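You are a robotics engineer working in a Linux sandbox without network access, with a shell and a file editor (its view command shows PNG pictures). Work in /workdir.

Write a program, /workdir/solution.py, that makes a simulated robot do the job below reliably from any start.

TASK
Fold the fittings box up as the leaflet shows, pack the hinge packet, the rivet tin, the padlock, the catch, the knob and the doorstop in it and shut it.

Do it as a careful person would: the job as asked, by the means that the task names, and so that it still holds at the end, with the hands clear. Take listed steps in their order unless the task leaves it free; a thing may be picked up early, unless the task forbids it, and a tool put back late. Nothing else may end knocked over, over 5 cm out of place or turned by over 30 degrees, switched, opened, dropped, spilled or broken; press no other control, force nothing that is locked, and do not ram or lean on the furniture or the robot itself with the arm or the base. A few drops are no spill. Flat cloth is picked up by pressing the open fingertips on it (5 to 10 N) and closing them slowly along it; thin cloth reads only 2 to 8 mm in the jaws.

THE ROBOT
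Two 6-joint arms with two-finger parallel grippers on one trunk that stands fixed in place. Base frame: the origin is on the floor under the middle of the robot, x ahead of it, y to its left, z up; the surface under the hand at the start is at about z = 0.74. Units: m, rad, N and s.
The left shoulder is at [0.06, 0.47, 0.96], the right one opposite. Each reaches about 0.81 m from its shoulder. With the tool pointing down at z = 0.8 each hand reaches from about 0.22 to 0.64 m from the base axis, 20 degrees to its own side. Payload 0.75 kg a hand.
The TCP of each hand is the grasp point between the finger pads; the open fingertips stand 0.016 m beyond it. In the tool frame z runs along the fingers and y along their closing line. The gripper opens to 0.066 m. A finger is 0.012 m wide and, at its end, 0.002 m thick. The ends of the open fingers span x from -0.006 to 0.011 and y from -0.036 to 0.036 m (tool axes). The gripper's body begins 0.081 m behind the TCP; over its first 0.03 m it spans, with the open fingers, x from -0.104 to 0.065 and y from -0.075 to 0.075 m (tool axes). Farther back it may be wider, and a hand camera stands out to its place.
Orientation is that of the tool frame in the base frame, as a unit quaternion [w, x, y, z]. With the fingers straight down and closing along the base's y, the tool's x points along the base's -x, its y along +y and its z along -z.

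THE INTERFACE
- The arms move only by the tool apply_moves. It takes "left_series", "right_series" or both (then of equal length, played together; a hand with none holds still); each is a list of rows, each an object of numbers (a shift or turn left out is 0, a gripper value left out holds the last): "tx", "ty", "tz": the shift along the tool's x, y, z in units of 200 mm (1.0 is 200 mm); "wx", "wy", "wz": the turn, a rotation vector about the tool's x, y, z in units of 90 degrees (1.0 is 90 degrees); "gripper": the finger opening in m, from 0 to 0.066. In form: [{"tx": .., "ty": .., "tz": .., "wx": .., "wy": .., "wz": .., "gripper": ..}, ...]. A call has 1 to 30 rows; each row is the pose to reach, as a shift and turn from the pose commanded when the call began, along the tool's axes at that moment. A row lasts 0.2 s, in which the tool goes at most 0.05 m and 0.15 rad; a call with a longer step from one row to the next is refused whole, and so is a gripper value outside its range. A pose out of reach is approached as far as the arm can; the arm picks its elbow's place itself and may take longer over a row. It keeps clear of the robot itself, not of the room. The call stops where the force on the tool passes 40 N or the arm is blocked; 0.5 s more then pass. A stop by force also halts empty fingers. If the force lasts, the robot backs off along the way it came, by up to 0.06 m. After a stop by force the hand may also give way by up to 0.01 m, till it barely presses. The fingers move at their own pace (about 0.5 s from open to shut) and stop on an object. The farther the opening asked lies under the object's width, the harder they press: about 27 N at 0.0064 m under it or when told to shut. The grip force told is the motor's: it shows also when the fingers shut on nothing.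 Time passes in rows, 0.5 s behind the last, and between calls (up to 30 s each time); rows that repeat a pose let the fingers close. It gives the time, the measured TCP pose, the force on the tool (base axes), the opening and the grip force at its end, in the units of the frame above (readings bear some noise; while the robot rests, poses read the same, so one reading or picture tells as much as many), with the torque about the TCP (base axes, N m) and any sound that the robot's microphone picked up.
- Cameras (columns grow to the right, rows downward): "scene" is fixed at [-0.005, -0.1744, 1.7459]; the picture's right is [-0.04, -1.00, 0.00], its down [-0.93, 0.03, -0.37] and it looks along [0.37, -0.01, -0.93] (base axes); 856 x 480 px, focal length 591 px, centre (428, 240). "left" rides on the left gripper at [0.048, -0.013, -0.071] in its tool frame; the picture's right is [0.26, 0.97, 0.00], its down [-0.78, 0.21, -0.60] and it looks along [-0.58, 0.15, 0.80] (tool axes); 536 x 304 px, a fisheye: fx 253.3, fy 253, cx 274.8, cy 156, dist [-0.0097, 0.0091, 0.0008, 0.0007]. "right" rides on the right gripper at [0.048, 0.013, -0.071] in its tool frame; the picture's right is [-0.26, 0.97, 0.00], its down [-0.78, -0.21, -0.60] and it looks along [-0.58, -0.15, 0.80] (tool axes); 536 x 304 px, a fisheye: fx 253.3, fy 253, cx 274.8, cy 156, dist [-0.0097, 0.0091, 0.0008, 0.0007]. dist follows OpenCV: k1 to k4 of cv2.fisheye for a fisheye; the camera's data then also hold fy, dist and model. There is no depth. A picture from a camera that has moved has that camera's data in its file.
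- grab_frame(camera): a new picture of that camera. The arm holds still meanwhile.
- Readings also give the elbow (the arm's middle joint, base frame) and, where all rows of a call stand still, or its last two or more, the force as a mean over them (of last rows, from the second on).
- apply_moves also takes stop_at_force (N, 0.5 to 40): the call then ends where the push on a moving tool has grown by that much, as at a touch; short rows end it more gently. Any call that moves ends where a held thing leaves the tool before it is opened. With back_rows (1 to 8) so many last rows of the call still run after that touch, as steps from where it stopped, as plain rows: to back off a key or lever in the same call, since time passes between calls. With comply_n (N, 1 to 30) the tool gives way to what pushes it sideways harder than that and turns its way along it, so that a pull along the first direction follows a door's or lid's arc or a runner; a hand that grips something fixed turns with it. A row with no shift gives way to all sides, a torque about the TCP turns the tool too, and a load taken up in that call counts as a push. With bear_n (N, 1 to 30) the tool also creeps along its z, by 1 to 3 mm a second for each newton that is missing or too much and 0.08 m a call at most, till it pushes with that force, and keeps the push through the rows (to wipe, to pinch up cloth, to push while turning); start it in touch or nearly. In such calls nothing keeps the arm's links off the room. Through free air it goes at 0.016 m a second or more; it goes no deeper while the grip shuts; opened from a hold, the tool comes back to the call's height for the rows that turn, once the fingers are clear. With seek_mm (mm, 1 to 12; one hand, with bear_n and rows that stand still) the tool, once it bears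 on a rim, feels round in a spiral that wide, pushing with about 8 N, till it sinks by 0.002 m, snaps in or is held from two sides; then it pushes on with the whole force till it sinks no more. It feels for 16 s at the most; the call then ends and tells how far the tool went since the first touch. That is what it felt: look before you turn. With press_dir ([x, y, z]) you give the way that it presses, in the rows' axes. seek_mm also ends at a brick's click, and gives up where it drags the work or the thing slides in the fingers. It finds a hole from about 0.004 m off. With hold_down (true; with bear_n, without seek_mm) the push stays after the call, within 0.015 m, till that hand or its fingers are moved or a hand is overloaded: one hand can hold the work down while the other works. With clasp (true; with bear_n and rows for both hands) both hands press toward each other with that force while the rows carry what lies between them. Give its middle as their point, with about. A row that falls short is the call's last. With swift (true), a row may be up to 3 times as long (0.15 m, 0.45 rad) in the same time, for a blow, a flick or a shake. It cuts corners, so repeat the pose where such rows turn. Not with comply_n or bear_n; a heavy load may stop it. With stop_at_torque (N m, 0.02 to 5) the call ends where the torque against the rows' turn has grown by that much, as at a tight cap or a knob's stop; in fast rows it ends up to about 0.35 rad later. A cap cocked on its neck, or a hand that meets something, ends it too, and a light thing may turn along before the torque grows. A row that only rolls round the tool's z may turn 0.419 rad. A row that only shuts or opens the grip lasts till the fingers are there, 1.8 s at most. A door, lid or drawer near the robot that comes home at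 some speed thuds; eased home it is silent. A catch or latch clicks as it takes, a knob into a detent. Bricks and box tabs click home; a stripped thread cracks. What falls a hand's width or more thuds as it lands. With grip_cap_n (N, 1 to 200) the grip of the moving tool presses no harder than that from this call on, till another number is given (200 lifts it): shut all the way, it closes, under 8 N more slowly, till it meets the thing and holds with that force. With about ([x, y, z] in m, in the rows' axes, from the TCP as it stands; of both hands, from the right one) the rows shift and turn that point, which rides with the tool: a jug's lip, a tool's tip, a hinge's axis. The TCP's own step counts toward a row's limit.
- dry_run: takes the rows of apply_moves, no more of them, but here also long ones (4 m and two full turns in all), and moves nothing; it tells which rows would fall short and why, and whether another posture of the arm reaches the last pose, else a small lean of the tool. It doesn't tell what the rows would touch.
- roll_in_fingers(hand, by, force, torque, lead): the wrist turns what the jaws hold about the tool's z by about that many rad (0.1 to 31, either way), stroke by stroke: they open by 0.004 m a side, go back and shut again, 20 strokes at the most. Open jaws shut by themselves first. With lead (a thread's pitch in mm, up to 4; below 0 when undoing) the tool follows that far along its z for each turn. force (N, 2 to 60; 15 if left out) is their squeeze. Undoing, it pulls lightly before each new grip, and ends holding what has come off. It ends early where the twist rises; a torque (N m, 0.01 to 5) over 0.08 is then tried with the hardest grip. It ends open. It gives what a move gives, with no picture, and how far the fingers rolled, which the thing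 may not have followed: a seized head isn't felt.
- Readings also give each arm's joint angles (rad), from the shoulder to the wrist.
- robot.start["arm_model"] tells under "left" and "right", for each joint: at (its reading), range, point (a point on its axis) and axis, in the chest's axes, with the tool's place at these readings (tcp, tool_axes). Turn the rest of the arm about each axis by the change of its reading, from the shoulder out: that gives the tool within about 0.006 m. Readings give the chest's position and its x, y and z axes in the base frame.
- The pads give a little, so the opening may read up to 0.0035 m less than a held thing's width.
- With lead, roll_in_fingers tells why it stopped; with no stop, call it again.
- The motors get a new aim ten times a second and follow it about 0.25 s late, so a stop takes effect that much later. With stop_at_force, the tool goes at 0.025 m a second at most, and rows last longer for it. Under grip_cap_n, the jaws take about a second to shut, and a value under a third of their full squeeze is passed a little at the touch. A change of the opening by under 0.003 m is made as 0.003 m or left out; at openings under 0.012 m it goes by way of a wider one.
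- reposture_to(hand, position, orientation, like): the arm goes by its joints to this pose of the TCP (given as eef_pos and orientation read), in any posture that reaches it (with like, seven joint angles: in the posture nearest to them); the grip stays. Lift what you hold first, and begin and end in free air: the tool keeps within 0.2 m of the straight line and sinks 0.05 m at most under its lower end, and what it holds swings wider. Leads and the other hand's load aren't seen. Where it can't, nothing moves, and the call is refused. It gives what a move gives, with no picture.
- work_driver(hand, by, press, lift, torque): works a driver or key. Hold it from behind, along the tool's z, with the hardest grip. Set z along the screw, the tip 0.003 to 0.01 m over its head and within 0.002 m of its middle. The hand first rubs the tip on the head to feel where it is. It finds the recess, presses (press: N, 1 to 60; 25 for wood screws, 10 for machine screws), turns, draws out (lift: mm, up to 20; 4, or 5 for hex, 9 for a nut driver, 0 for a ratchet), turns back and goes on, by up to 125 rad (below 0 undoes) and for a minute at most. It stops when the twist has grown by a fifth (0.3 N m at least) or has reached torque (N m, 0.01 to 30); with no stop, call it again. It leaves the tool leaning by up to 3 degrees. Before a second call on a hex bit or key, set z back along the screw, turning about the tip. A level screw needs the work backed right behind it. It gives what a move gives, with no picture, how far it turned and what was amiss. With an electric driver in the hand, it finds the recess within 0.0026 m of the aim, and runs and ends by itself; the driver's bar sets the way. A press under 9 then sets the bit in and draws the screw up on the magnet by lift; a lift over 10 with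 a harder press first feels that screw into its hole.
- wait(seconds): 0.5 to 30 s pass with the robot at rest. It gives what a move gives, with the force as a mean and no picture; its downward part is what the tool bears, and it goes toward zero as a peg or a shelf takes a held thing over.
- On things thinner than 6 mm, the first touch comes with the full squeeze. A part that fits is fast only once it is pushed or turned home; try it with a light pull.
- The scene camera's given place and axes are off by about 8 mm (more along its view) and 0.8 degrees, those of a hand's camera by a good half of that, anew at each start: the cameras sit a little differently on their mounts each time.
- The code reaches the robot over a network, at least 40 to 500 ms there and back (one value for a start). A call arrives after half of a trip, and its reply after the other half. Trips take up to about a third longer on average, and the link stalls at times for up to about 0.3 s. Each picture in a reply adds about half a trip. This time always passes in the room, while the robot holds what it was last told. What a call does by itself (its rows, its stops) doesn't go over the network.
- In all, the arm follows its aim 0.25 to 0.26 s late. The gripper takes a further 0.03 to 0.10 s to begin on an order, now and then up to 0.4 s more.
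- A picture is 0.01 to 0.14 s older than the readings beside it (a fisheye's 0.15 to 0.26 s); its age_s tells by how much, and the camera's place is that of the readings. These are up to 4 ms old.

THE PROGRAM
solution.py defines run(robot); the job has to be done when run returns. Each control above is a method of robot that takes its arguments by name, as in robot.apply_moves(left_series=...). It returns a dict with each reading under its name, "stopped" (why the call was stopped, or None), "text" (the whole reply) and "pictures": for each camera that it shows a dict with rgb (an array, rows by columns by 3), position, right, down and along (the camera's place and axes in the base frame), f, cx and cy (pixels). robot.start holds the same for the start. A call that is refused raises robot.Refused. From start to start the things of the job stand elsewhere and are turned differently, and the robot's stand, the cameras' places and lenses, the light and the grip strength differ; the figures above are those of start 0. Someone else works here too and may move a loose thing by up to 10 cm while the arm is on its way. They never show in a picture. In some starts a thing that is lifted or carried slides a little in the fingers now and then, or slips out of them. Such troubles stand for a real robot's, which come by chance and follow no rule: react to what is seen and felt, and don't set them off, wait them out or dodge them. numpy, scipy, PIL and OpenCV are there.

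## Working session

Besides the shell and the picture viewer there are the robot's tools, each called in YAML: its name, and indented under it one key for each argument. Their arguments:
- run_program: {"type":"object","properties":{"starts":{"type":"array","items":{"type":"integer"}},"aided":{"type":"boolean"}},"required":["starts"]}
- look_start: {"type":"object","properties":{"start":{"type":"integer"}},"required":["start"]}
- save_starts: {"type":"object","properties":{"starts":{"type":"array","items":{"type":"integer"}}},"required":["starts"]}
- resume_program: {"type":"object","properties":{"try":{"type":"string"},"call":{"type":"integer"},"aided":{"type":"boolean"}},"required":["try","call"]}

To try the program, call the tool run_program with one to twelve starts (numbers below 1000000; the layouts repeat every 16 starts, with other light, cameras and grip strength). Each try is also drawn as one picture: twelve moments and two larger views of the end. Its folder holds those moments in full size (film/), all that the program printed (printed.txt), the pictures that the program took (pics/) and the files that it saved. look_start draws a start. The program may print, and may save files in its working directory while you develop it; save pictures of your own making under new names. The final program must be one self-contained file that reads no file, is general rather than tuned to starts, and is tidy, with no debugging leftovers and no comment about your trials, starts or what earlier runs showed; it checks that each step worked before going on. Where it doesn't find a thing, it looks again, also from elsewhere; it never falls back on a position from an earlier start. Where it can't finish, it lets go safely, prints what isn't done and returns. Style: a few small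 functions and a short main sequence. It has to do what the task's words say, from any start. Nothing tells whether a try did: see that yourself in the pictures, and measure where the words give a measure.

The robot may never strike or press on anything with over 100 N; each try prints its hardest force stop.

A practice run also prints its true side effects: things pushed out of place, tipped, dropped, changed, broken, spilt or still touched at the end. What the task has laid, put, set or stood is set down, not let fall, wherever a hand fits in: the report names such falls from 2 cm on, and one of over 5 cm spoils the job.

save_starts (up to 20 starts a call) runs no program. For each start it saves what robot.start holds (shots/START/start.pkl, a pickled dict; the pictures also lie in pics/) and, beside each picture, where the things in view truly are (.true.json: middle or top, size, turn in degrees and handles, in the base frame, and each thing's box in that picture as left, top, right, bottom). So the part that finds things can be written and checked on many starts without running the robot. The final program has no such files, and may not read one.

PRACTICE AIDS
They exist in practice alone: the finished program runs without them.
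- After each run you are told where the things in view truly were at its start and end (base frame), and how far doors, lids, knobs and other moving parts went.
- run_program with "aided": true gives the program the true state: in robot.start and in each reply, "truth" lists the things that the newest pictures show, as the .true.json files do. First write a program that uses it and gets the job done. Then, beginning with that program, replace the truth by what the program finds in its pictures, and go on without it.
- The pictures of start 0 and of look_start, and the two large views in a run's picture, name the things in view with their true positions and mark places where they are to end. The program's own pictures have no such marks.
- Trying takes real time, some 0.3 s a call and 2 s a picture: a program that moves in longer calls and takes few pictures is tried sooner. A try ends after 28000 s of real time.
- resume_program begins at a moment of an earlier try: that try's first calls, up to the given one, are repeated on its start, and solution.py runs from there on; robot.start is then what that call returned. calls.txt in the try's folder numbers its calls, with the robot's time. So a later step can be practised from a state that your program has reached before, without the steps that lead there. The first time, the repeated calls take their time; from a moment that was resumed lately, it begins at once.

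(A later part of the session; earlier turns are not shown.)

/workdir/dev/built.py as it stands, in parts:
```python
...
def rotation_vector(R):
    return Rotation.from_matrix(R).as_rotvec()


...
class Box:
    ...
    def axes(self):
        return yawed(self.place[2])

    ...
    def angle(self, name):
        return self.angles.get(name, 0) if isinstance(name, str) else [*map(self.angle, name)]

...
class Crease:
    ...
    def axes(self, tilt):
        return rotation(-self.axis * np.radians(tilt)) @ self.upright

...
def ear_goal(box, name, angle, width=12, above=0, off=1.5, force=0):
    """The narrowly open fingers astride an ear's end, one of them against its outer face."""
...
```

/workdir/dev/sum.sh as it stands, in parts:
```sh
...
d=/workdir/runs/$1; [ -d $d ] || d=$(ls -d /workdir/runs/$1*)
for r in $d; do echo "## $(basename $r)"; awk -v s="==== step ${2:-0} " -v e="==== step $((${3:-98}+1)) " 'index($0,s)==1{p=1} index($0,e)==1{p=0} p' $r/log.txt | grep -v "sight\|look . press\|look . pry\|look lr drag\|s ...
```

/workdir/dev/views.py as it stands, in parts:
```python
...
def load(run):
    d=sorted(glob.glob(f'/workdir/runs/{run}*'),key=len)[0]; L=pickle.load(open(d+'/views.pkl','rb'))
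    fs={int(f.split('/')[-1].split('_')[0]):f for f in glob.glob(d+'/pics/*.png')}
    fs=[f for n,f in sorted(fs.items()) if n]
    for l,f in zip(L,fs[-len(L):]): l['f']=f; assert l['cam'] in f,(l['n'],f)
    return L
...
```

```bash
cd /workdir && sed -n 600,622p runs/082_start44/calls.txt | cut -c1-260; cat dev/lib.py | head -40
```

```text
600 1089.3 s apply_moves
601 1090.2 s apply_moves
602 1091.2 s apply_moves
603 1091.5 s grab_frame
604 1093.5 s apply_moves
605 1098.5 s apply_moves
606 1105.2 s wait
607 1105.5 s grab_frame
608 1109.5 s apply_moves
609 1109.7 s grab_frame
610 1110.1 s grab_frame
611 1114.1 s apply_moves
612 1115.0 s apply_moves
613 1116.1 s apply_moves
614 1117.1 s apply_moves
615 1117.4 s grab_frame
616 1118.7 s apply_moves
617 1120.5 s apply_moves
618 1123.9 s apply_moves
619 1128.6 s wait
620 1128.9 s grab_frame
621 1130.8 s apply_moves
622 1132.4 s apply_moves
import glob,json,pickle,sys,time
def dbg(*a,**k): LAST.update(k)
LAST={}
exec(''.join(open(f).read() for f in sorted(glob.glob('/workdir/src/[a-z]_*.py'))))
np.set_printoptions(suppress=True,linewidth=200,precision=2)
TRUE={'front':'front wall','top':'wall top','inner':'inner wall','back':'back wall','lid':'lid','flap':'lid flap','far side':'left side','near side':'right side','far front ear':'left front ear','near front ear':'right front ear','far back ear':'left back ear','near back ear':'right back ear','far wing':'left lid wing','near wing':'right lid wing'}
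def loadpic(f):
    d=json.load(open(f[:-3]+'json')); d['rgb']=cv2.imread(f)[...,::-1].copy(); return d
def overlay(view,box,err=np.zeros(6),k=1,mask=True):
    im=np.clip(255*(view.rgb[...,::-1]/255)**0.8,0,255).astype(np.uint8)
    if mask: im[view.free==0,0]=140
    im=cv2.resize(im,None,fx=k,fy=k,interpolation=cv2.INTER_CUBIC)
    if box is not None:
        ids,pl,out=box.edges(view.position+err[:3]); px=view.pixels(box.carry(BORDER_PANEL[ids],pl),err)
        for p,o in zip(px,out):
            if abs(p).max()<2000: cv2.circle(im,tuple(((p+0.5)*k-0.5).round().astype(int).tolist()),1 if k>1 else 0,[(0,255,0),(0,0,255),(255,255,0)][o],-1)
    return cv2.rotate(im,cv2.ROTATE_180) if view.fisheye is not None else im
def sheet(T,cols,f='/workdir/tmp/a.png'):
    h=max(t.shape[0] for t in T); w=max(t.shape[1] for t in T); T=[cv2.copyMakeBorder(t,0,h-t.shape[0],0,w-t.shape[1],0) for t in T]
    while len(T)%cols: T.append(T[0]*0)
    cv2.imwrite(f,np.vstack([np.hstack(T[i:i+cols]) for i in range(0,len(T),cols)]))
def label(im,s): cv2.putText(im,s,(5,16),0,0.5,(0,255,255),1); return im
```

```bash
cd /workdir && for r in 080_start0 080_start1 080_start2 080_start3 080_start6 080_start8 082_start37 082_start43 082_start44 082_start45; do echo "# $r"; grep -E "state (bent.*nbe=1[0-9][0-9]|bent.*fbe=1[0-9][0-9]|lifted|raised)|out of reach, " runs/$r/log.txt | head -9 | sed -E 's/  +/ /g; s/ (T|I|fw|nw)=[0-9]+//g' | cut -c1-170; done
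```

```text
# 080_start0
642 t1091 state bent [385 12 -1] P=64 nbe=145 l[ 0 63 57]e[-1 0 -1]w40F18 r[-70 -29 24]e[2 0 0]w12F9
654 t1117 state bent [385 11 -1] P=64 fbe=155 nbe=85 l[ 0 64 57]e[-1 0 -1]w40F18 r[ 80 -22 29]e[3 3 6]w12F11
667 t1139 state lifted [385 11 -1] L=14 P=51 fbe=91 nbe=85 l[ 0 64 57]e[-1 0 -1]w40F19 r[ 2 -149 188]e[-3 1 -3]w2F15
678 t1158 state raised [385 12 0] L=9 P=60 fbe=91 nbe=85 l[ 1 63 57]e[-1 0 -1]w40F19 r[ 1 -75 166]e[ 1 -1 -1]w40F13
808 t1385 state raised [392 18 2] B=39 L=32 P=65 fbe=91 nbe=85 l[-2 63 57]e[ 1 5 -1]w41F21 r[ -8 -77 169]e[0 1 2]w40F12
862 t1493 state raised [402 22 -1] B=50 L=45 P=62 fbe=90 nbe=86 l[ 1 64 57]e[ 0 1 -1]w39F16 r[-23 -83 166]e[ 0 0 -1]w40F11
# 080_start1
478 t869 state bent [387 26 -1] P=60 nbe=143 l[ 2 53 55]e[-3 -1 -3]w40F14 r[-68 -37 26]e[ 2 -1 2]w11F8
490 t895 state bent [387 26 -1] P=60 fbe=137 nbe=84 l[ 1 53 55]e[-3 -1 -3]w40F14 r[ 73 -42 19]e[-6 -9 -5]w12F15
503 t918 state lifted [392 22 2] L=44 P=56 fbe=81 nbe=84 l[ 0 59 54]e[-3 1 -4]w40F15 r[ -11 -170 193]e[ -1 -15 3]w3F15
516 t942 state raised [390 96 -1] L=22 P=61 fbe=80 nbe=84 l[ -7 -11 41]e[-10 5 -17]w40F3 r[ -18 -128 160]e[-6 -6 -7]w40F12
639 t1169 state raised [393 101 0] L=29 P=62 fbe=80 nbe=84 l[-1 56 57]e[-3 1 -1]w40F21 r[ -2 -81 170]e[ 0 -1 3]w40F14
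# 080_start2
584 t1055 state bent [386 8 -1] P=62 nbe=145 l[ 0 63 58]e[-1 -1 -1]w40F16 r[-72 -27 24]e[1 2 1]w12F5
596 t1081 state bent [386 8 -1] P=62 fbe=155 nbe=86 l[ 0 64 58]e[-1 -1 -1]w40F17 r[ 79 -21 28]e[4 3 5]w12F18
607 t1102 state lifted [386 8 -1] L=12 P=54 fbe=92 nbe=86 l[ 0 64 57]e[-1 0 -1]w40F19 r[ 5 -156 191]e[ 1 -3 0]w2F13
619 t1124 state raised [385 9 0] B=82 L=10 P=62 fbe=92 nbe=86 l[ 1 62 57]e[-2 -1 -1]w40F18 r[ 1 -80 168]e[ 2 -2 1]w40F12
754 t1368 state raised [388 18 2] B=37 L=19 P=62 fbe=91 nbe=86 l[ 0 63 57]e[-1 2 -1]w40F20 r[-10 -76 169]e[-2 1 2]w40F11
# 080_start3
503 t873 state bent [393 8 0] P=63 nbe=151 l[ 0 65 59]e[1 1 1]w40F19 r[-77 -15 43]e[ 1 13 19]w12F19
513 t892 state bent [393 8 -1] P=63 nbe=147 l[-2 65 59]e[1 0 1]w40F19 r[-77 -25 26]e[2 1 2]w11F8
523 t916 state bent [393 8 0] P=63 fbe=152 nbe=89 l[-1 65 59]e[1 1 1]w40F19 r[ 73 -25 24]e[3 1 1]w12F8
534 t936 state lifted [393 7 0] L=12 P=56 fbe=90 nbe=89 l[-1 67 59]e[1 1 1]w40F19 r[ -4 -159 190]e[ 0 -4 0]w2F14
545 t955 state raised [392 8 0] L=9 P=63 fbe=90 nbe=89 l[ 0 65 59]e[0 0 1]w40F20 r[-10 -75 169]e[-3 0 2]w40F10
694 t1206 state raised [395 17 1] B=37 L=7 P=63 fbe=89 nbe=89 l[-2 65 59]e[0 2 0]w40F21 r[-12 -67 167]e[-2 1 0]w40F10
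# 080_start6
656 t1174 state bent [392 8 0] P=62 nbe=143 l[-6 64 57]e[ 0 0 -1]w40F15 r[-77 -28 22]e[ 3 -1 -1]w12F6
668 t1199 state bent [392 8 0] P=62 fbe=153 nbe=84 l[-6 64 57]e[ 0 0 -1]w40F16 r[ 71 -22 28]e[3 2 5]w12F15
679 t1219 state lifted [392 8 -1] L=12 P=55 fbe=90 nbe=84 l[-7 65 57]e[ 0 0 -1]w40F16 r[ -2 -157 189]e[ 2 -2 -2]w2F13
691 t1240 state raised [391 8 -1] L=9 P=62 fbe=90 nbe=84 l[-7 64 57]e[-1 0 -1]w40F16 r[ -6 -74 167]e[ 2 -1 0]w40F11
832 t1491 state raised [394 13 2] B=39 L=6 P=62 fbe=90 nbe=85 l[-6 63 57]e[ 2 1 -1]w40F18 r[-12 -74 169]e[1 1 2]w40F11
887 t1600 state raised [397 12 -1] B=86 L=82 P=93 fbe=90 nbe=89 l[-7 67 57]e[ 0 2 -1]w40F16 r[-24 -67 165]e[-17 13 -3]w40F15
# 080_start8
533 t974 state bent [388 13 0] P=64 nbe=146 l[-2 63 58]e[0 1 0]w40F17 r[-74 -28 24]e[2 2 0]w12F6
544 t1000 state bent [388 13 0] P=64 fbe=154 nbe=86 l[-2 63 58]e[0 1 0]w40F18 r[ 76 -26 28]e[3 2 4]w12F9
555 t1020 state lifted [388 12 0] L=12 P=53 fbe=91 nbe=86 l[-1 64 58]e[0 1 0]w40F18 r[ 1 -154 190]e[ 0 -1 -1]w2F13
568 t1042 state raised [387 13 0] L=9 P=62 fbe=91 nbe=86 l[-1 62 58]e[-1 0 -1]w40F19 r[ -2 -75 167]e[-1 1 0]w40F10
731 t1333 state raised [392 17 2] B=40 L=36 P=65 fbe=91 nbe=86 l[ 0 61 58]e[ 2 3 -1]w40F20 r[-10 -77 169]e[-1 1 2]w40F10
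# 082_start37
 !! 478 right hand out of reach, approached as far as the arm can: row 23 (row 23: joint 6 at its end (1 is at the shoulder); short by 0.002 m and 0.07 rad)
545 t912 state bent [390 13 -2] P=60 nbe=150 l[-4 57 58]e[-2 0 0]w39F[ 0 0 19] r[-77 -30 28]e[3 1 4]w11F[5 0 4]
557 t937 state bent [390 13 -1] P=60 fbe=145 nbe=89 l[-3 57 58]e[-2 0 0]w39F[ 1 0 20] r[ 72 -41 20]e[-5 -8 -4]w11F[-10 -10 4]
569 t956 state bent [391 13 -1] P=60 fbe=150 nbe=89 l[-3 57 58]e[-2 0 0]w39F[ 1 1 21] r[ 73 -34 20]e[-4 -2 -3]w11F[-13 -11 4]
582 t977 state lifted [395 8 1] L=47 P=54 fbe=90 nbe=89 l[-4 64 57]e[ 0 2 -1]w40F[ 0 1 20] r[ -14 -167 192]e[ -3 -10 1]w2F[ -9 -12 0]
594 t998 state raised [393 5 0] L=69 P=61 fbe=90 nbe=89 l[-3 69 56]e[ 0 4 -2]w40F[-1 4 22] r[-15 -87 159]e[-9 -7 -8]w40F[-8 -9 1]
 !! 646 right hand out of reach, approached as far as the arm can: row 10 (row 10: joint 6 at its end (1 is at the shoulder); short by 0.008 m and 0.157 rad)
# 082_start43
 !! 502 right hand out of reach, approached as far as the arm can: row 21 (row 21: joint 6 at its end (1 is at the shoulder); short by 0.004 m and 0.087 rad)
534 t1099 state bent [380 17 2] P=63 fbe=154 nbe=87 l[ 3 59 58]e[0 0 0]w39F[ 1 -1 17] r[ 81 -26 27]e[1 1 4]w12F[-13 -12 4]
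545 t1122 state lifted [380 17 2] L=12 P=54 fbe=91 nbe=87 l[ 3 60 58]e[-1 1 0]w40F[ 0 0 18] r[ 6 -157 190]e[ 0 -1 -1]w2F[ -8 -12 -1]
555 t1144 state raised [378 23 1] L=9 P=62 fbe=91 nbe=87 l[ 1 55 53]e[-3 2 -5]w40F[ 1 -1 14] r[ 7 -82 167]e[ 0 -1 -1]w40F[-10 -9 1]
712 t1444 state raised [378 30 1] B=37 L=6 P=62 fbe=91 nbe=88 l[-3 56 54]e[-7 -1 -4]w40F[ 0 -2 14] r[ 3 -82 167]e[ 0 -1 0]w40F[-9 -8 1]
# 082_start44
 !! 542 right hand out of reach, approached as far as the arm can: row 23 (row 23: joint 6 at its end (1 is at the shoulder); short by 0.002 m and 0.07 rad)
594 t1078 state bent [386 11 -1] P=65 nbe=147 l[-1 63 58]e[ 1 -1 0]w40F[ 1 0 17] r[-74 -24 23]e[5 1 0]w12F[-1 -8 2]
606 t1105 state bent [386 11 -1] P=65 fbe=146 nbe=87 l[-1 63 58]e[ 1 -1 0]w40F[ 1 0 17] r[ 71 -28 19]e[-6 -6 -4]w12F[-13 -12 3]
619 t1129 state lifted [390 6 1] L=47 P=51 fbe=86 nbe=87 l[-1 69 58]e[2 0 0]w40F[ 0 1 18] r[ -13 -156 192]e[ -5 -10 1]w2F[ -9 -13 -1]
631 t1152 state raised [388 4 0] L=71 P=65 fbe=86 nbe=87 l[-1 72 57]e[ 1 1 -1]w40F[-2 4 19] r[ -1 -80 159]e[-8 -6 -8]w40F[ -8 -10 2]
 !! 667 right hand out of reach, approached as far as the arm can: row 10 (row 10: joint 6 at its end (1 is at the shoulder); short by 0.007 m and 0.14 rad)
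# 082_start45
 !! 496 right hand out of reach, approached as far as the arm can: row 23 (row 23: joint 6 at its end (1 is at the shoulder); short by 0.002 m and 0.052 rad)
546 t944 state bent [389 2 -3] P=61 nbe=146 l[-5 68 58]e[0 0 0]w40F[-1 2 19] r[-76 -25 25]e[ 3 -1 1]w12F[-1 -8 2]
558 t968 state bent [389 2 -3] P=61 fbe=148 nbe=87 l[-5 68 58]e[0 0 0]w40F[ 0 1 19] r[ 73 -23 21]e[-3 -3 -3]w11F[-12 -10 4]
571 t989 state lifted [392 -2 -2] L=36 P=53 fbe=87 nbe=87 l[-5 74 58]e[2 1 0]w40F[ 1 2 20] r[ -5 -154 192]e[ -2 -10 1]w2F[ -9 -12 0]
583 t1010 state raised [389 -2 -3] L=37 P=62 fbe=87 nbe=87 l[-5 72 58]e[0 0 0]w40F[ 1 1 19] r[ -4 -74 164]e[-7 -6 -4]w40F[-7 -6 2]
715 t1231 state raised [389 1 -3] B=25 L=33 P=62 fbe=87 nbe=87 l[-5 67 58]e[-1 -1 0]w40F[-2 0 17] r[ -1 -69 168]e[2 1 1]w40F[-8 -7 0]
```

```bash
cd /workdir && cat > dev/t5.py <<'E'
from views import *
np.set_printoptions(suppress=True,linewidth=200,precision=2)
for run,ns in (('082_start44',range(590,617)),('082_start43',range(515,545)),('082_start37',range(540,580)),('080_start1',range(470,502)),('080_start2',range(575,605))):
    L=load(run); print(run)
    for l in L:
        if l['n'] in ns and l['cam']=='right':
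            box=Box(*l['box'][0],l['box'][1]); a=l['arms']['right']
            s=''
            if l['caller']=='look':
                c=[]
                for name in ('near back ear','far back ear'):
                    for tag,g in (('pre',ear_goal(box,name,box.angle(name),30,above=45,off=15)),*(('post',ear_goal(box,name,0.58*e,24,above=60,off=12)) for e in (145,146,150,152,157))):
                        c.append((norm(a['tip']-g.tip)+50*norm(rotation_vector(g.axes.T@a['axes'])),name,tag,a['tip']-g.tip,np.degrees(rotation_vector(a['axes']@g.axes.T))))
                s=min(c,key=lambda x:x[0])[1:]
            print(' ',l['n'],a['reading'],*s)
E
cd dev && python3 t5.py; sed -n 592,602p ../runs/082_start44/calls.txt;  sed -n 520,532p ../runs/082_start43/calls.txt
```

```text
082_start44
  591 [ 0.98  0.61  1.47 -0.02  1.03 -1.87]
  598 [ 1.    0.61  1.42 -0.04  1.09 -2.03]
  603 [ 0.68  0.79  1.15  0.1   1.12 -0.99]
  610 [ 0.85  0.68  1.31 -0.08  0.93  0.92]
  615 [ 0.29  0.27  2.3   0.97  0.48 -0.49]
082_start43
  519 [ 0.55  0.23  2.02  0.24  0.79 -0.95]
  521 [ 0.95  0.39  1.77 -0.13  0.92  1.07]
  531 [ 0.65  0.81  1.1   0.18  1.17 -1.03]
  538 [0.83 0.71 1.25 0.02 1.   0.79]
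  541 [ 0.24  0.32  2.2   1.03  0.58 -0.57]
082_start37
  542 [ 0.97  0.61  1.47  0.04  1.02 -1.93]
  549 [ 0.98  0.61  1.41  0.02  1.08 -2.04]
  554 [ 0.66  0.76  1.2   0.17  1.08 -0.96]
  561 [ 0.83  0.67  1.32 -0.02  0.93  0.91]
  566 [ 0.83  0.69  1.34 -0.    0.88  0.84]
  573 [ 0.84  0.67  1.32 -0.02  0.92  0.98]
  578 [ 0.24  0.27  2.31  1.12  0.5  -0.64]
080_start1
  475 [ 1.01  0.47  1.71  0.04  0.95 -0.5 ]
  482 [ 0.98  0.63  1.37  0.03  1.13 -2.07]
  487 [ 0.67  0.79  1.14  0.17  1.14 -0.97]
  494 [ 0.84  0.7   1.26 -0.02  0.98  0.79]
  499 [ 0.28  0.28  2.29  1.09  0.51 -0.62]
080_start2
  581 [ 1.01  0.45  1.76  0.    0.94 -0.47]
  588 [ 0.97  0.61  1.42 -0.01  1.11 -2.09]
  593 [ 0.66  0.79  1.14  0.13  1.13 -1.01]
  600 [ 0.83  0.69  1.28 -0.03  0.98  0.75]
  603 [ 0.27  0.29  2.26  0.99  0.52 -0.56]
592 1068.5 s apply_moves
593 1071.5 s apply_moves
594 1078.2 s wait
595 1078.5 s grab_frame
596 1082.4 s apply_moves
597 1082.6 s grab_frame
598 1083.0 s grab_frame
599 1088.3 s apply_moves
600 1089.3 s apply_moves
601 1090.2 s apply_moves
602 1091.2 s apply_moves
520 1057.7 s apply_moves
521 1058.1 s grab_frame
522 1066.2 s apply_moves
523 1071.1 s apply_moves
524 1071.5 s grab_frame
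525 1073.1 s apply_moves
526 1074.8 s apply_moves
527 1075.9 s apply_moves
528 1081.6 s apply_moves
529 1082.8 s apply_moves
530 1083.9 s apply_moves
531 1084.3 s grab_frame
532 1086.6 s apply_moves
```

```bash
cd /workdir && sed -i "s/if l\['caller'\]=='look':/if True:/" dev/t5.py && cd dev && python3 t5.py
```

```text
082_start44
  591 [ 0.98  0.61  1.47 -0.02  1.03 -1.87] near back ear pre [ 0.68  0.41 -0.54] [ 0.05  0.15 -0.21]
  598 [ 1.    0.61  1.42 -0.04  1.09 -2.03] near back ear post [-1.39 -1.89 -1.89] [-0.53 -0.29 -0.55]
  603 [ 0.68  0.79  1.15  0.1   1.12 -0.99] far back ear pre [-10.75  -5.95  -5.44] [-1.04  1.4   0.16]
  610 [ 0.85  0.68  1.31 -0.08  0.93  0.92] far back ear post [-0.65 -7.67 -2.26] [-0.36 -0.19 -1.85]
  615 [ 0.29  0.27  2.3   0.97  0.48 -0.49] far back ear pre [ -59.53 -222.52  -18.56] [21.19  2.91 -3.22]
082_start43
  519 [ 0.55  0.23  2.02  0.24  0.79 -0.95] near back ear pre [  45.68 -144.68   25.01] [  9.85   2.77 -48.68]
  521 [ 0.95  0.39  1.77 -0.13  0.92  1.07] far back ear post [-105.17  -66.85   10.51] [-7.2  -0.98 -4.36]
  531 [ 0.65  0.81  1.1   0.18  1.17 -1.03] far back ear pre [-0.67 -0.44 -0.65] [-0.14  0.04 -0.38]
  538 [0.83 0.71 1.25 0.02 1.   0.79] far back ear post [-0.03 -0.92 -3.75] [-0.4   0.14 -0.09]
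  541 [ 0.24  0.32  2.2   1.03  0.58 -0.57] far back ear post [ -34.93 -219.02  -29.26] [22.91  3.22 -5.8 ]
082_start37
  542 [ 0.97  0.61  1.47  0.04  1.02 -1.93] near back ear pre [-1.24  0.72  2.24] [ 0.21 -0.18 -0.1 ]
  549 [ 0.98  0.61  1.41  0.02  1.08 -2.04] near back ear post [ 0.36 -0.41 -1.11] [-0.78 -0.46  1.81]
  554 [ 0.66  0.76  1.2   0.17  1.08 -0.96] far back ear pre [-9.84 -7.8  -4.02] [-1.04  1.37  0.08]
  561 [ 0.83  0.67  1.32 -0.02  0.93  0.91] far back ear post [-1.67 -7.25 -2.16] [-0.71 -0.1  -1.95]
  566 [ 0.83  0.69  1.34 -0.    0.88  0.84] far back ear pre [-4.04 -3.   -3.42] [-0.59  0.48  0.11]
  573 [ 0.84  0.67  1.32 -0.02  0.92  0.98] far back ear post [-2.24 -7.73 -2.32] [-0.49 -0.32 -2.09]
  578 [ 0.24  0.27  2.31  1.12  0.5  -0.64] far back ear post [ -64.72 -221.05  -33.22] [23.74  3.37 -5.23]
080_start1
  475 [ 1.01  0.47  1.71  0.04  0.95 -0.5 ] near back ear pre [-0.01 -1.46  0.56] [-0.07 -0.13 -0.17]
  482 [ 0.98  0.63  1.37  0.03  1.13 -2.07] near back ear post [-0.08 -2.01 -0.59] [-0.56 -0.45 -1.74]
  487 [ 0.67  0.79  1.14  0.17  1.14 -0.97] far back ear pre [-10.46  -9.31  -3.75] [-1.3   1.47 -0.22]
  494 [ 0.84  0.7   1.26 -0.02  0.98  0.79] far back ear post [-1.62 -6.57 -0.98] [-0.59 -0.42 -2.59]
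  499 [ 0.28  0.28  2.29  1.09  0.51 -0.62] far back ear pre [ -64.12 -221.36  -19.95] [23.23  4.9  -9.15]
080_start2
  581 [ 1.01  0.45  1.76  0.    0.94 -0.47] near back ear pre [ 0.33 -0.94  0.1 ] [ 0.06  0.   -0.08]
  588 [ 0.97  0.61  1.42 -0.01  1.11 -2.09] near back ear post [ 1.82  0.64 -3.09] [-0.13 -0.16  0.3 ]
  593 [ 0.66  0.79  1.14  0.13  1.13 -1.01] far back ear pre [0.35 0.37 2.  ] [ 0.12 -0.35  0.21]
  600 [ 0.83  0.69  1.28 -0.03  0.98  0.75] far back ear post [ 0.06  0.03 -0.37] [-0.27  0.35  0.08]
  603 [ 0.27  0.29  2.26  0.99  0.52 -0.56] far back ear post [ -45.88 -217.45  -29.08] [21.97  2.16 -5.13]
```

```bash
cd /workdir && for r in runs/082_*; do echo "# $r  pries: $(grep -c 'state pried' $r/log.txt)"; awk 'index($0,"==== step 7 ")==1{exit} {print}' $r/log.txt | grep -E "FAILED|   force|route" | sed -E 's/  +/ /g; s/the force on the tool passed its limit at/FORCE/; s/ \(the readings are from after the stop\)//; s/; the commanded pose is now the measured one//' | cut -c1-200 | head -14; done
```

```text
# runs/082_start36  pries: 9
 force 162 left [ 34. -13. 3.] pry
 force 189 right [20. 19. 18.] pry
 route 210 right 21 10 [-27, 154]
 force 392 right [31. 12. 4.] pry
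 force 423 left [ 23. -22. 18.] pry
 force 424 left [ 24. -22. 19.] pry
 force 456 right [-13. -27. 18.] pry
# runs/082_start37  pries: 7
 force 147 left [ 34. -14. 4.] pry
 force 173 right [22. 20. 18.] pry
 route 191 right 21 7 [-23, 154]
 force 396 left [ 21. -20. 18.] pry
 force 397 left [ 24. -22. 18.] pry
# runs/082_start39  pries: 9
 force 200 right [22. 19. 18.] pry
 route 217 right 21 7 [-21, 154]
 force 427 left [ 23. -23. 19.] pry
 force 428 left [ 20. -18. 19.] pry
 force 429 left [ 22. -18. 20.] lift
# runs/082_start41  pries: 7
 force 150 left [ 34. -14. 3.] pry
 force 178 right [20. 18. 20.] pry
 route 195 right 21 4 [-25, 154]
 force 406 left [ 21. -20. 19.] pry
 force 407 left [ 24. -22. 17.] pry
# runs/082_start42  pries: 7
 route 241 right 21 7 [-26, 154]
# runs/082_start43  pries: 7
 force 181 left [ 33. -13. 3.] pry
 route 224 right 21 8 [-24, 154]
 force 404 left [ 22. -22. 18.] pry
 force 406 left [ 22. -18. 20.] lift
# runs/082_start44  pries: 8
 route 194 right 21 7 [-25, 154]
# runs/082_start45  pries: 6
 force 188 left [ 32. -14. 2.] pry
 route 231 right 21 7 [-23, 154]
 force 400 left [ 20. -20. 21.] pry
 force 401 left [ 23. -22. 18.] pry
# runs/082_start46  pries: 7
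 force 149 left [ 32. -14. 3.] pry
 route 192 right 21 5 [-23, 154]
 force 375 left [ 21. -20. 19.] pry
 force 376 left [ 22. -21. 18.] pry
# runs/082_start47  pries: 7
 force 141 left [ 32. -13. 5.] pry
 force 167 right [22. 20. 18.] pry
 route 185 right 21 7 [-25, 154]
 force 368 left [ 23. -20. 18.] pry
```

```bash
cd /workdir && for r in runs/082_*; do echo "# $r: $(grep -E 'look . pry' $r/log.txt | grep -oE ' (fs|ns|F|fw|nw|P)=-?[0-9]+/-?[0-9]+' | tr -d '\n')"; done | cut -c1-330
```

```text
# runs/082_start36:  fs=15/16 ns=10/9 F=0/0 F=0/-0 F=1/0 F=7/4 fw=14/14 fw=93/99 nw=12/12 fw=93/99 P=11/9 fw=94/99
# runs/082_start37:  fs=12/13 ns=16/15 F=1/2 fs=81/75 F=7/7 fw=12/13 fw=92/97 nw=11/10 fw=92/97 P=21/19
# runs/082_start39:  fs=16/16 ns=13/12 F=1/0 F=1/0 F=2/3 fs=82/77 F=7/7 fw=24/24 fw=92/98 fw=88/98 nw=11/13 fw=91/98 P=17/13
# runs/082_start41:  fs=16/16 ns=12/12 ns=87/81 F=1/-0 ns=87/81 ns=87/81 F=6/6 ns=87/81 fw=16/16 fw=94/99 nw=14/12 fw=94/99 P=23/21
# runs/082_start42:  fs=15/14 ns=11/11 F=2/1 F=7/7 fw=12/9 nw=16/15 P=17/15
# runs/082_start43:  fs=17/16 ns=14/13 F=2/3 F=9/8 fw=17/18 nw=16/14 P=20/18
# runs/082_start44:  fs=12/12 ns=12/11 ns=87/80 F=1/-0 fs=80/75 ns=87/80 ns=87/80 F=10/10 ns=87/80 fw=14/14 fw=93/98 nw=15/12 P=9/8 P=40/42
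# runs/082_start45:  fs=15/15 ns=12/12 F=8/8 fw=16/16 fw=92/98 fw=92/98 nw=17/14 P=14/10
# runs/082_start46:  fs=15/16 ns=11/9 F=1/0 F=6/6 fw=17/16 nw=15/14 P=15/13
# runs/082_start47:  fs=14/14 ns=14/14 F=2/0 F=8/8 fw=14/13 nw=13/12 P=16/13
```

```bash
cd /workdir && for r in 36 39 45 42; do echo "# $r"; awk 'index($0,"==== step 4 ")==1{p=1} index($0,"==== step 5 ")==1{exit} p' runs/082_start$r/log.txt | grep -E "lean1|state 20|pried|look . pry" | sed -E 's/  +/ /g; s/ (fs|ns|ffe|nfe)=[0-9\/]+//g' | cut -c1-170; done
```

```text
# 36
263 t516 look l pry 0.55 [396 41 0] [5.4 4. 0.4] nbe=-5/-16
267 t522 state lean1 [391 37 0] nbe=-16 l[ 8 156 11]e[0 0 0]w66F[-5 12 14] r[ 4 -48 5]e[0 0 0]w66F[-1 -4 25]
268 t525 state 20 [392 37 0] nbe=-16 l[ -2 126 53]e[ -9 -25 5]w66F[ 0 -1 -8] r[ 3 -48 5]e[0 0 0]w66F[ 4 0 24]
269 t528 state pried [392 37 0] nbe=-16 l[ -1 120 71]e[ -8 -21 4]w66F[ 0 0 -8] r[ 3 -48 6]e[0 0 0]w66F[ 1 -2 24]
272 t529 look l pry 0.50 [396 40 0] [4. 3.5 0.3] F=0/0 nbe=-5/-16
278 t535 look l pry 0.55 [396 40 0] [5.5 3.4 0.2] nbe=-5/-16
282 t541 state lean1 [391 37 0] nbe=-16 l[ 5 151 12]e[-3 -7 1]w66F[2 7 9] r[ 4 -49 5]e[0 0 0]w66F[ 1 -2 23]
283 t544 state 20 [392 36 0] nbe=-16 l[ -3 128 52]e[-10 -24 4]w66F[ 0 0 -7] r[ 3 -48 6]e[0 0 0]w65F[ 0 -4 23]
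284 t547 state pried [392 36 0] nbe=-16 l[ -4 121 70]e[-10 -23 3]w66F[-1 0 -7] r[ 3 -48 5]e[0 0 0]w65F[-2 -3 24]
287 t549 look l pry 0.50 [395 40 0] [3.5 4.1 0.1] F=0/-0 nbe=-5/-16
291 t553 look l pry 0.56 [396 40 0] [4.4 3.7 0. ] nbe=-5/-16
295 t558 state lean1 [391 36 0] nbe=-16 l[ 10 152 11]e[ 0 -3 1]w66F[-6 17 17] r[ 4 -48 5]e[0 0 0]w65F[ 6 -1 22]
296 t561 state 20 [392 35 0] F=8 T=14 I=14 nbe=-16 l[ 11 142 51]e[ 2 -9 3]w66F[-2 11 -5] r[ 3 -48 5]e[0 0 0]w66F[ 3 -3 24]
297 t564 state pried [392 35 0] T=3 nbe=-16 l[ -2 114 73]e[-11 -27 6]w66F[-1 1 -9] r[ 3 -48 5]e[0 0 0]w65F[ 6 2 22]
300 t566 look l pry 0.55 [396 39 0] [ 3.6 4. -0.4] F=1/0 nbe=-5/-16
306 t572 look l pry 0.56 [396 38 0] [ 4.4 3.4 -0.4] nbe=-5/-16
310 t577 state lean1 [392 35 0] T=3 nbe=-16 l[ 10 156 11]e[ 0 -1 1]w66F[ 0 9 16] r[ 3 -48 5]e[0 0 0]w65F[ 2 0 21]
311 t580 state 20 [392 34 -1] F=11 T=15 I=8 nbe=-16 l[ 5 142 50]e[ -3 -11 3]w66F[ 0 5 -7] r[ 3 -48 5]e[ 0 -1 0]w65F[-2 -3 24]
312 t583 state pried [392 34 -1] F=22 T=17 I=10 nbe=-16 l[ 5 131 70]e[ -3 -12 3]w66F[ 1 3 -8] r[ 3 -48 5]e[ 0 -1 0]w65F[ 1 -3 24]
315 t585 look l pry 0.54 [396 38 -1] [3.8 3.9 0.5] F=7/4 nbe=-5/-16
# 39
269 t513 look l pry 0.57 [394 41 1] [ 4.5 -2.9 -0.2] nbe=-5/-16
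273 t518 state lean1 [390 44 1] nbe=-16 l[ 9 152 12]e[0 0 1]w66F[-4 13 20] r[ 2 -55 5]e[0 0 0]w66F[ 1 -1 22]
274 t521 state 20 [390 43 1] nbe=-16 l[ 5 126 55]e[ -4 -21 8]w66F[ 1 0 -8] r[ 2 -54 5]e[0 0 0]w66F[ 2 1 22]
275 t524 state pried [390 43 1] nbe=-16 l[ 0 117 75]e[ -9 -21 8]w66F[ 1 0 -7] r[ 2 -54 5]e[0 0 0]w66F[-4 -3 24]
278 t526 look l pry 0.55 [394 41 0] [ 4. -2.4 -0.6] F=1/0 nbe=-5/-16
281 t528 look l pry 0.56 [393 39 0] [ 3.3 -3.6 -0.7] nbe=-5/-16
285 t533 state lean1 [390 43 1] nbe=-16 l[ 8 150 12]e[0 0 1]w66F[-3 13 19] r[ 2 -55 5]e[0 0 0]w66F[ 5 4 20]
286 t536 state 20 [391 42 0] nbe=-16 l[ -6 121 55]e[-10 -24 7]w66F[ 0 0 -8] r[ 2 -54 6]e[0 0 0]w66F[-2 -5 23]
287 t539 state pried [391 42 0] nbe=-16 l[ -6 114 74]e[-10 -22 7]w66F[ 0 0 -7] r[ 2 -54 5]e[0 0 0]w66F[-1 -2 24]
290 t540 look l pry 0.56 [394 39 0] [ 2.8 -2.6 -0. ] F=1/0 nbe=-5/-16
296 t546 look l pry 0.55 [394 39 0] [ 3.3 -3. -0.1] nbe=-5/-15
300 t551 state lean1 [391 42 0] nbe=-15 l[ 8 152 12]e[0 0 1]w66F[-2 13 19] r[ 2 -55 5]e[0 0 0]w65F[ 0 -3 21]
301 t554 state 20 [391 41 0] F=12 T=11 I=10 nbe=-15 l[ 5 138 53]e[-2 -9 5]w66F[ 0 6 -7] r[ 2 -54 5]e[0 0 0]w66F[ 0 -2 22]
302 t557 state pried [391 41 0] nbe=-15 l[ -5 115 72]e[-13 -22 4]w66F[ 0 -1 -7] r[ 2 -54 6]e[0 0 0]w66F[ 2 -1 23]
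305 t558 look l pry 0.57 [393 39 0] [ 2.1 -2.4 -0.4] F=2/3 nbe=-5/-15
311 t564 look l pry 0.57 [394 38 0] [ 3.4 -2.9 -0.3] nbe=-5/-15
315 t569 state lean1 [391 41 0] nbe=-15 l[ 11 151 12]e[0 0 1]w66F[-4 13 19] r[ 2 -54 5]e[0 0 0]w65F[-2 -1 19]
316 t572 state 20 [391 40 0] F=16 T=9 I=8 nbe=-15 l[ 9 137 53]e[-1 -9 6]w66F[ 0 7 -7] r[ 2 -54 5]e[ 0 -1 0]w66F[ 0 -2 21]
317 t574 state pried [391 40 0] F=27 T=10 I=9 nbe=-15 l[ 8 125 73]e[ -2 -12 5]w66F[ 3 4 -7] r[ 2 -54 5]e[ 0 -1 0]w66F[-2 -3 23]
320 t576 look l pry 0.59 [393 38 0] [ 1.9 -2.2 -0.3] F=7/7 nbe=-5/-15
# 45
283 t512 look l pry 0.57 [392 41 0] [-2.6 4. 1.1] nbe=-5/-18
287 t517 state lean1 [395 37 -1] nbe=-18 l[ 1 154 11]e[ 0 -1 1]w66F[-4 11 15] r[ -2 -46 5]e[0 0 0]w65F[-3 -4 23]
288 t520 state 20 [396 36 -1] F=10 T=12 I=11 nbe=-18 l[ 3 144 50]e[ 3 -5 2]w66F[ 0 9 -6] r[ -3 -46 5]e[ 0 -1 0]w66F[-1 -4 24]
289 t522 state pried [396 36 -1] F=28 T=12 I=11 nbe=-18 l[ -3 127 72]e[ -3 -13 4]w66F[ 1 3 -6] r[ -3 -46 5]e[ 0 -1 0]w66F[ 1 0 23]
292 t524 look l pry 0.55 [391 41 0] [-4.5 4.9 0.5] F=8/8 nbe=-5/-18
# 42
306 t568 look l pry 0.51 [392 40 0] [4. 0.6 0.1] nbe=-5/-14
310 t573 state lean1 [388 39 0] nbe=-14 l[ 6 154 11]e[0 0 0]w66F[ 0 11 14] r[ 2 -52 6]e[0 0 0]w65F[ 7 4 21]
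311 t576 state 20 [388 39 0] nbe=-14 l[ 1 126 57]e[ -5 -22 9]w66F[ 3 -2 -6] r[ 2 -52 6]e[0 0 0]w66F[ 0 -1 23]
312 t578 state pried [388 39 0] nbe=-14 l[ -3 117 73]e[ -9 -21 6]w66F[ 0 -1 -8] r[ 2 -52 6]e[0 0 0]w65F[ 2 0 22]
315 t580 look l pry 0.49 [388 39 0] [-0.1 0.2 0.2] F=2/1 nbe=-5/-14
321 t586 look l pry 0.52 [391 40 0] [2.7 1.6 0.3] nbe=-5/-14
325 t591 state lean1 [388 38 0] nbe=-14 l[ 8 152 12]e[ 0 -2 1]w66F[-4 10 11] r[ 2 -52 6]e[0 0 0]w66F[ 4 0 21]
326 t594 state 20 [388 38 0] F=13 T=11 I=10 nbe=-14 l[ 7 136 52]e[ -1 -12 4]w66F[-1 6 -7] r[ 2 -52 6]e[0 0 0]w66F[ 3 0 22]
327 t597 state pried [388 37 0] F=26 T=12 I=10 nbe=-14 l[ 7 125 73]e[ -1 -14 6]w66F[ 2 3 -8] r[ 2 -51 6]e[0 0 0]w65F[ 6 2 20]
330 t598 look l pry 0.48 [389 38 -1] [ 0.6 1.5 -0.5] F=7/7 nbe=-5/-14
```

```bash
cd /workdir && ls tmp | head -50; ls runs | wc -l; du -sh runs; df -h /workdir | tail -1; nproc; free -g | head -2
```

```text
a.png
an1.py
an10.pkl
an2.py
b.png
fit1.py
fit2.py
geo.py
m0.png
m1.png
m2.png
m3.png
r.txt
r2.py
rect.py
s0.png
s1.png
t.py
t1.py
tri.py
124
5.1G	runs
/dev/vda        252G  6.6G   75G   9% /
2
               total        used        free      shared  buff/cache   available
Mem:               3           0           3           0           0           3
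```

View /workdir/start0/pics/000_scene.png

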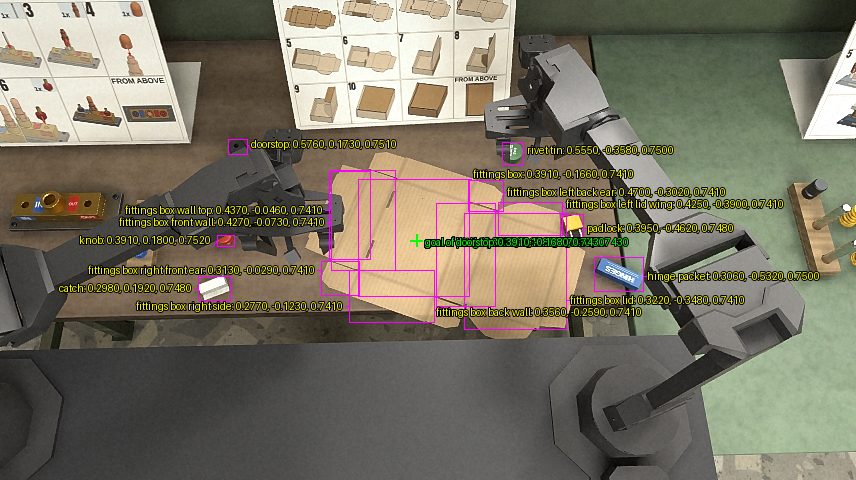

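```bash
cd /workdir && cat tmp/rect.py | head -30; ls runs | head -8; python3 - <<'E'
import cv2
im=cv2.imread('/workdir/start0/pics/000_scene.png'); 
import glob
fs=sorted(glob.glob('/workdir/runs/082_start*/pics/*scene*'))
T=[]
for r in ('36','37','39','41','42','43'):
    f=sorted(glob.glob(f'/workdir/runs/082_start{r}/pics/*scene*'))[1]
    T.append(cv2.imread(f)[:160,200:650])
import numpy as np
cv2.imwrite('/workdir/tmp/a.png',cv2.resize(np.vstack([np.hstack(T[i:i+2]) for i in (0,2,4)]),None,fx=1.7,fy=1.7,interpolation=cv2.INTER_CUBIC))
E
```

```text
import json,cv2,numpy as np,sys
def rect(fn,c,yaw,z=0.743,res=0.0004,ext=(-0.2,0.2,-0.34,0.24)):
    im=cv2.imread(fn); cam=json.load(open(fn.replace('.png','.json')))
    a=np.radians(yaw-180)
    us=np.arange(ext[1],ext[0],-res); vs=np.arange(ext[3],ext[2],-res)
    U,V=np.meshgrid(us,vs,indexing='ij')
    P=np.stack([c[0]+U*np.cos(a)-V*np.sin(a),c[1]+U*np.sin(a)+V*np.cos(a),U*0+z],-1)-cam['position']
    x,y,w=P@cam['right'],P@cam['down'],P@cam['along']
    return cv2.remap(im,(cam['cx']+cam['f']*x/w).astype('f'),(cam['cy']+cam['f']*y/w).astype('f'),cv2.INTER_CUBIC)
t=json.load(open('shots/12/pics/000_scene.true.json'))['things'][0]
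o=rect('shots/12/pics/000_scene.png',t['centre'],t['yaw'])
for k in range(-34,25,2):
    x=int((0.24-k/100)/0.0004); cv2.line(o,(x,0),(x,12),(255,255,255)); cv2.putText(o,str(k),(x-10,28),0,0.45,(255,255,255))
for k in range(-20,21,2):
    y=int((0.2-k/100)/0.0004); cv2.line(o,(0,y),(12,y),(255,255,255)); cv2.putText(o,str(k),(14,y+4),0,0.45,(255,255,255))
cv2.imwrite('tmp/a.png',o)
002_start15
003_start15
004_start15
005_start5
006_start5
007_start5
008_start5
009_start3
```

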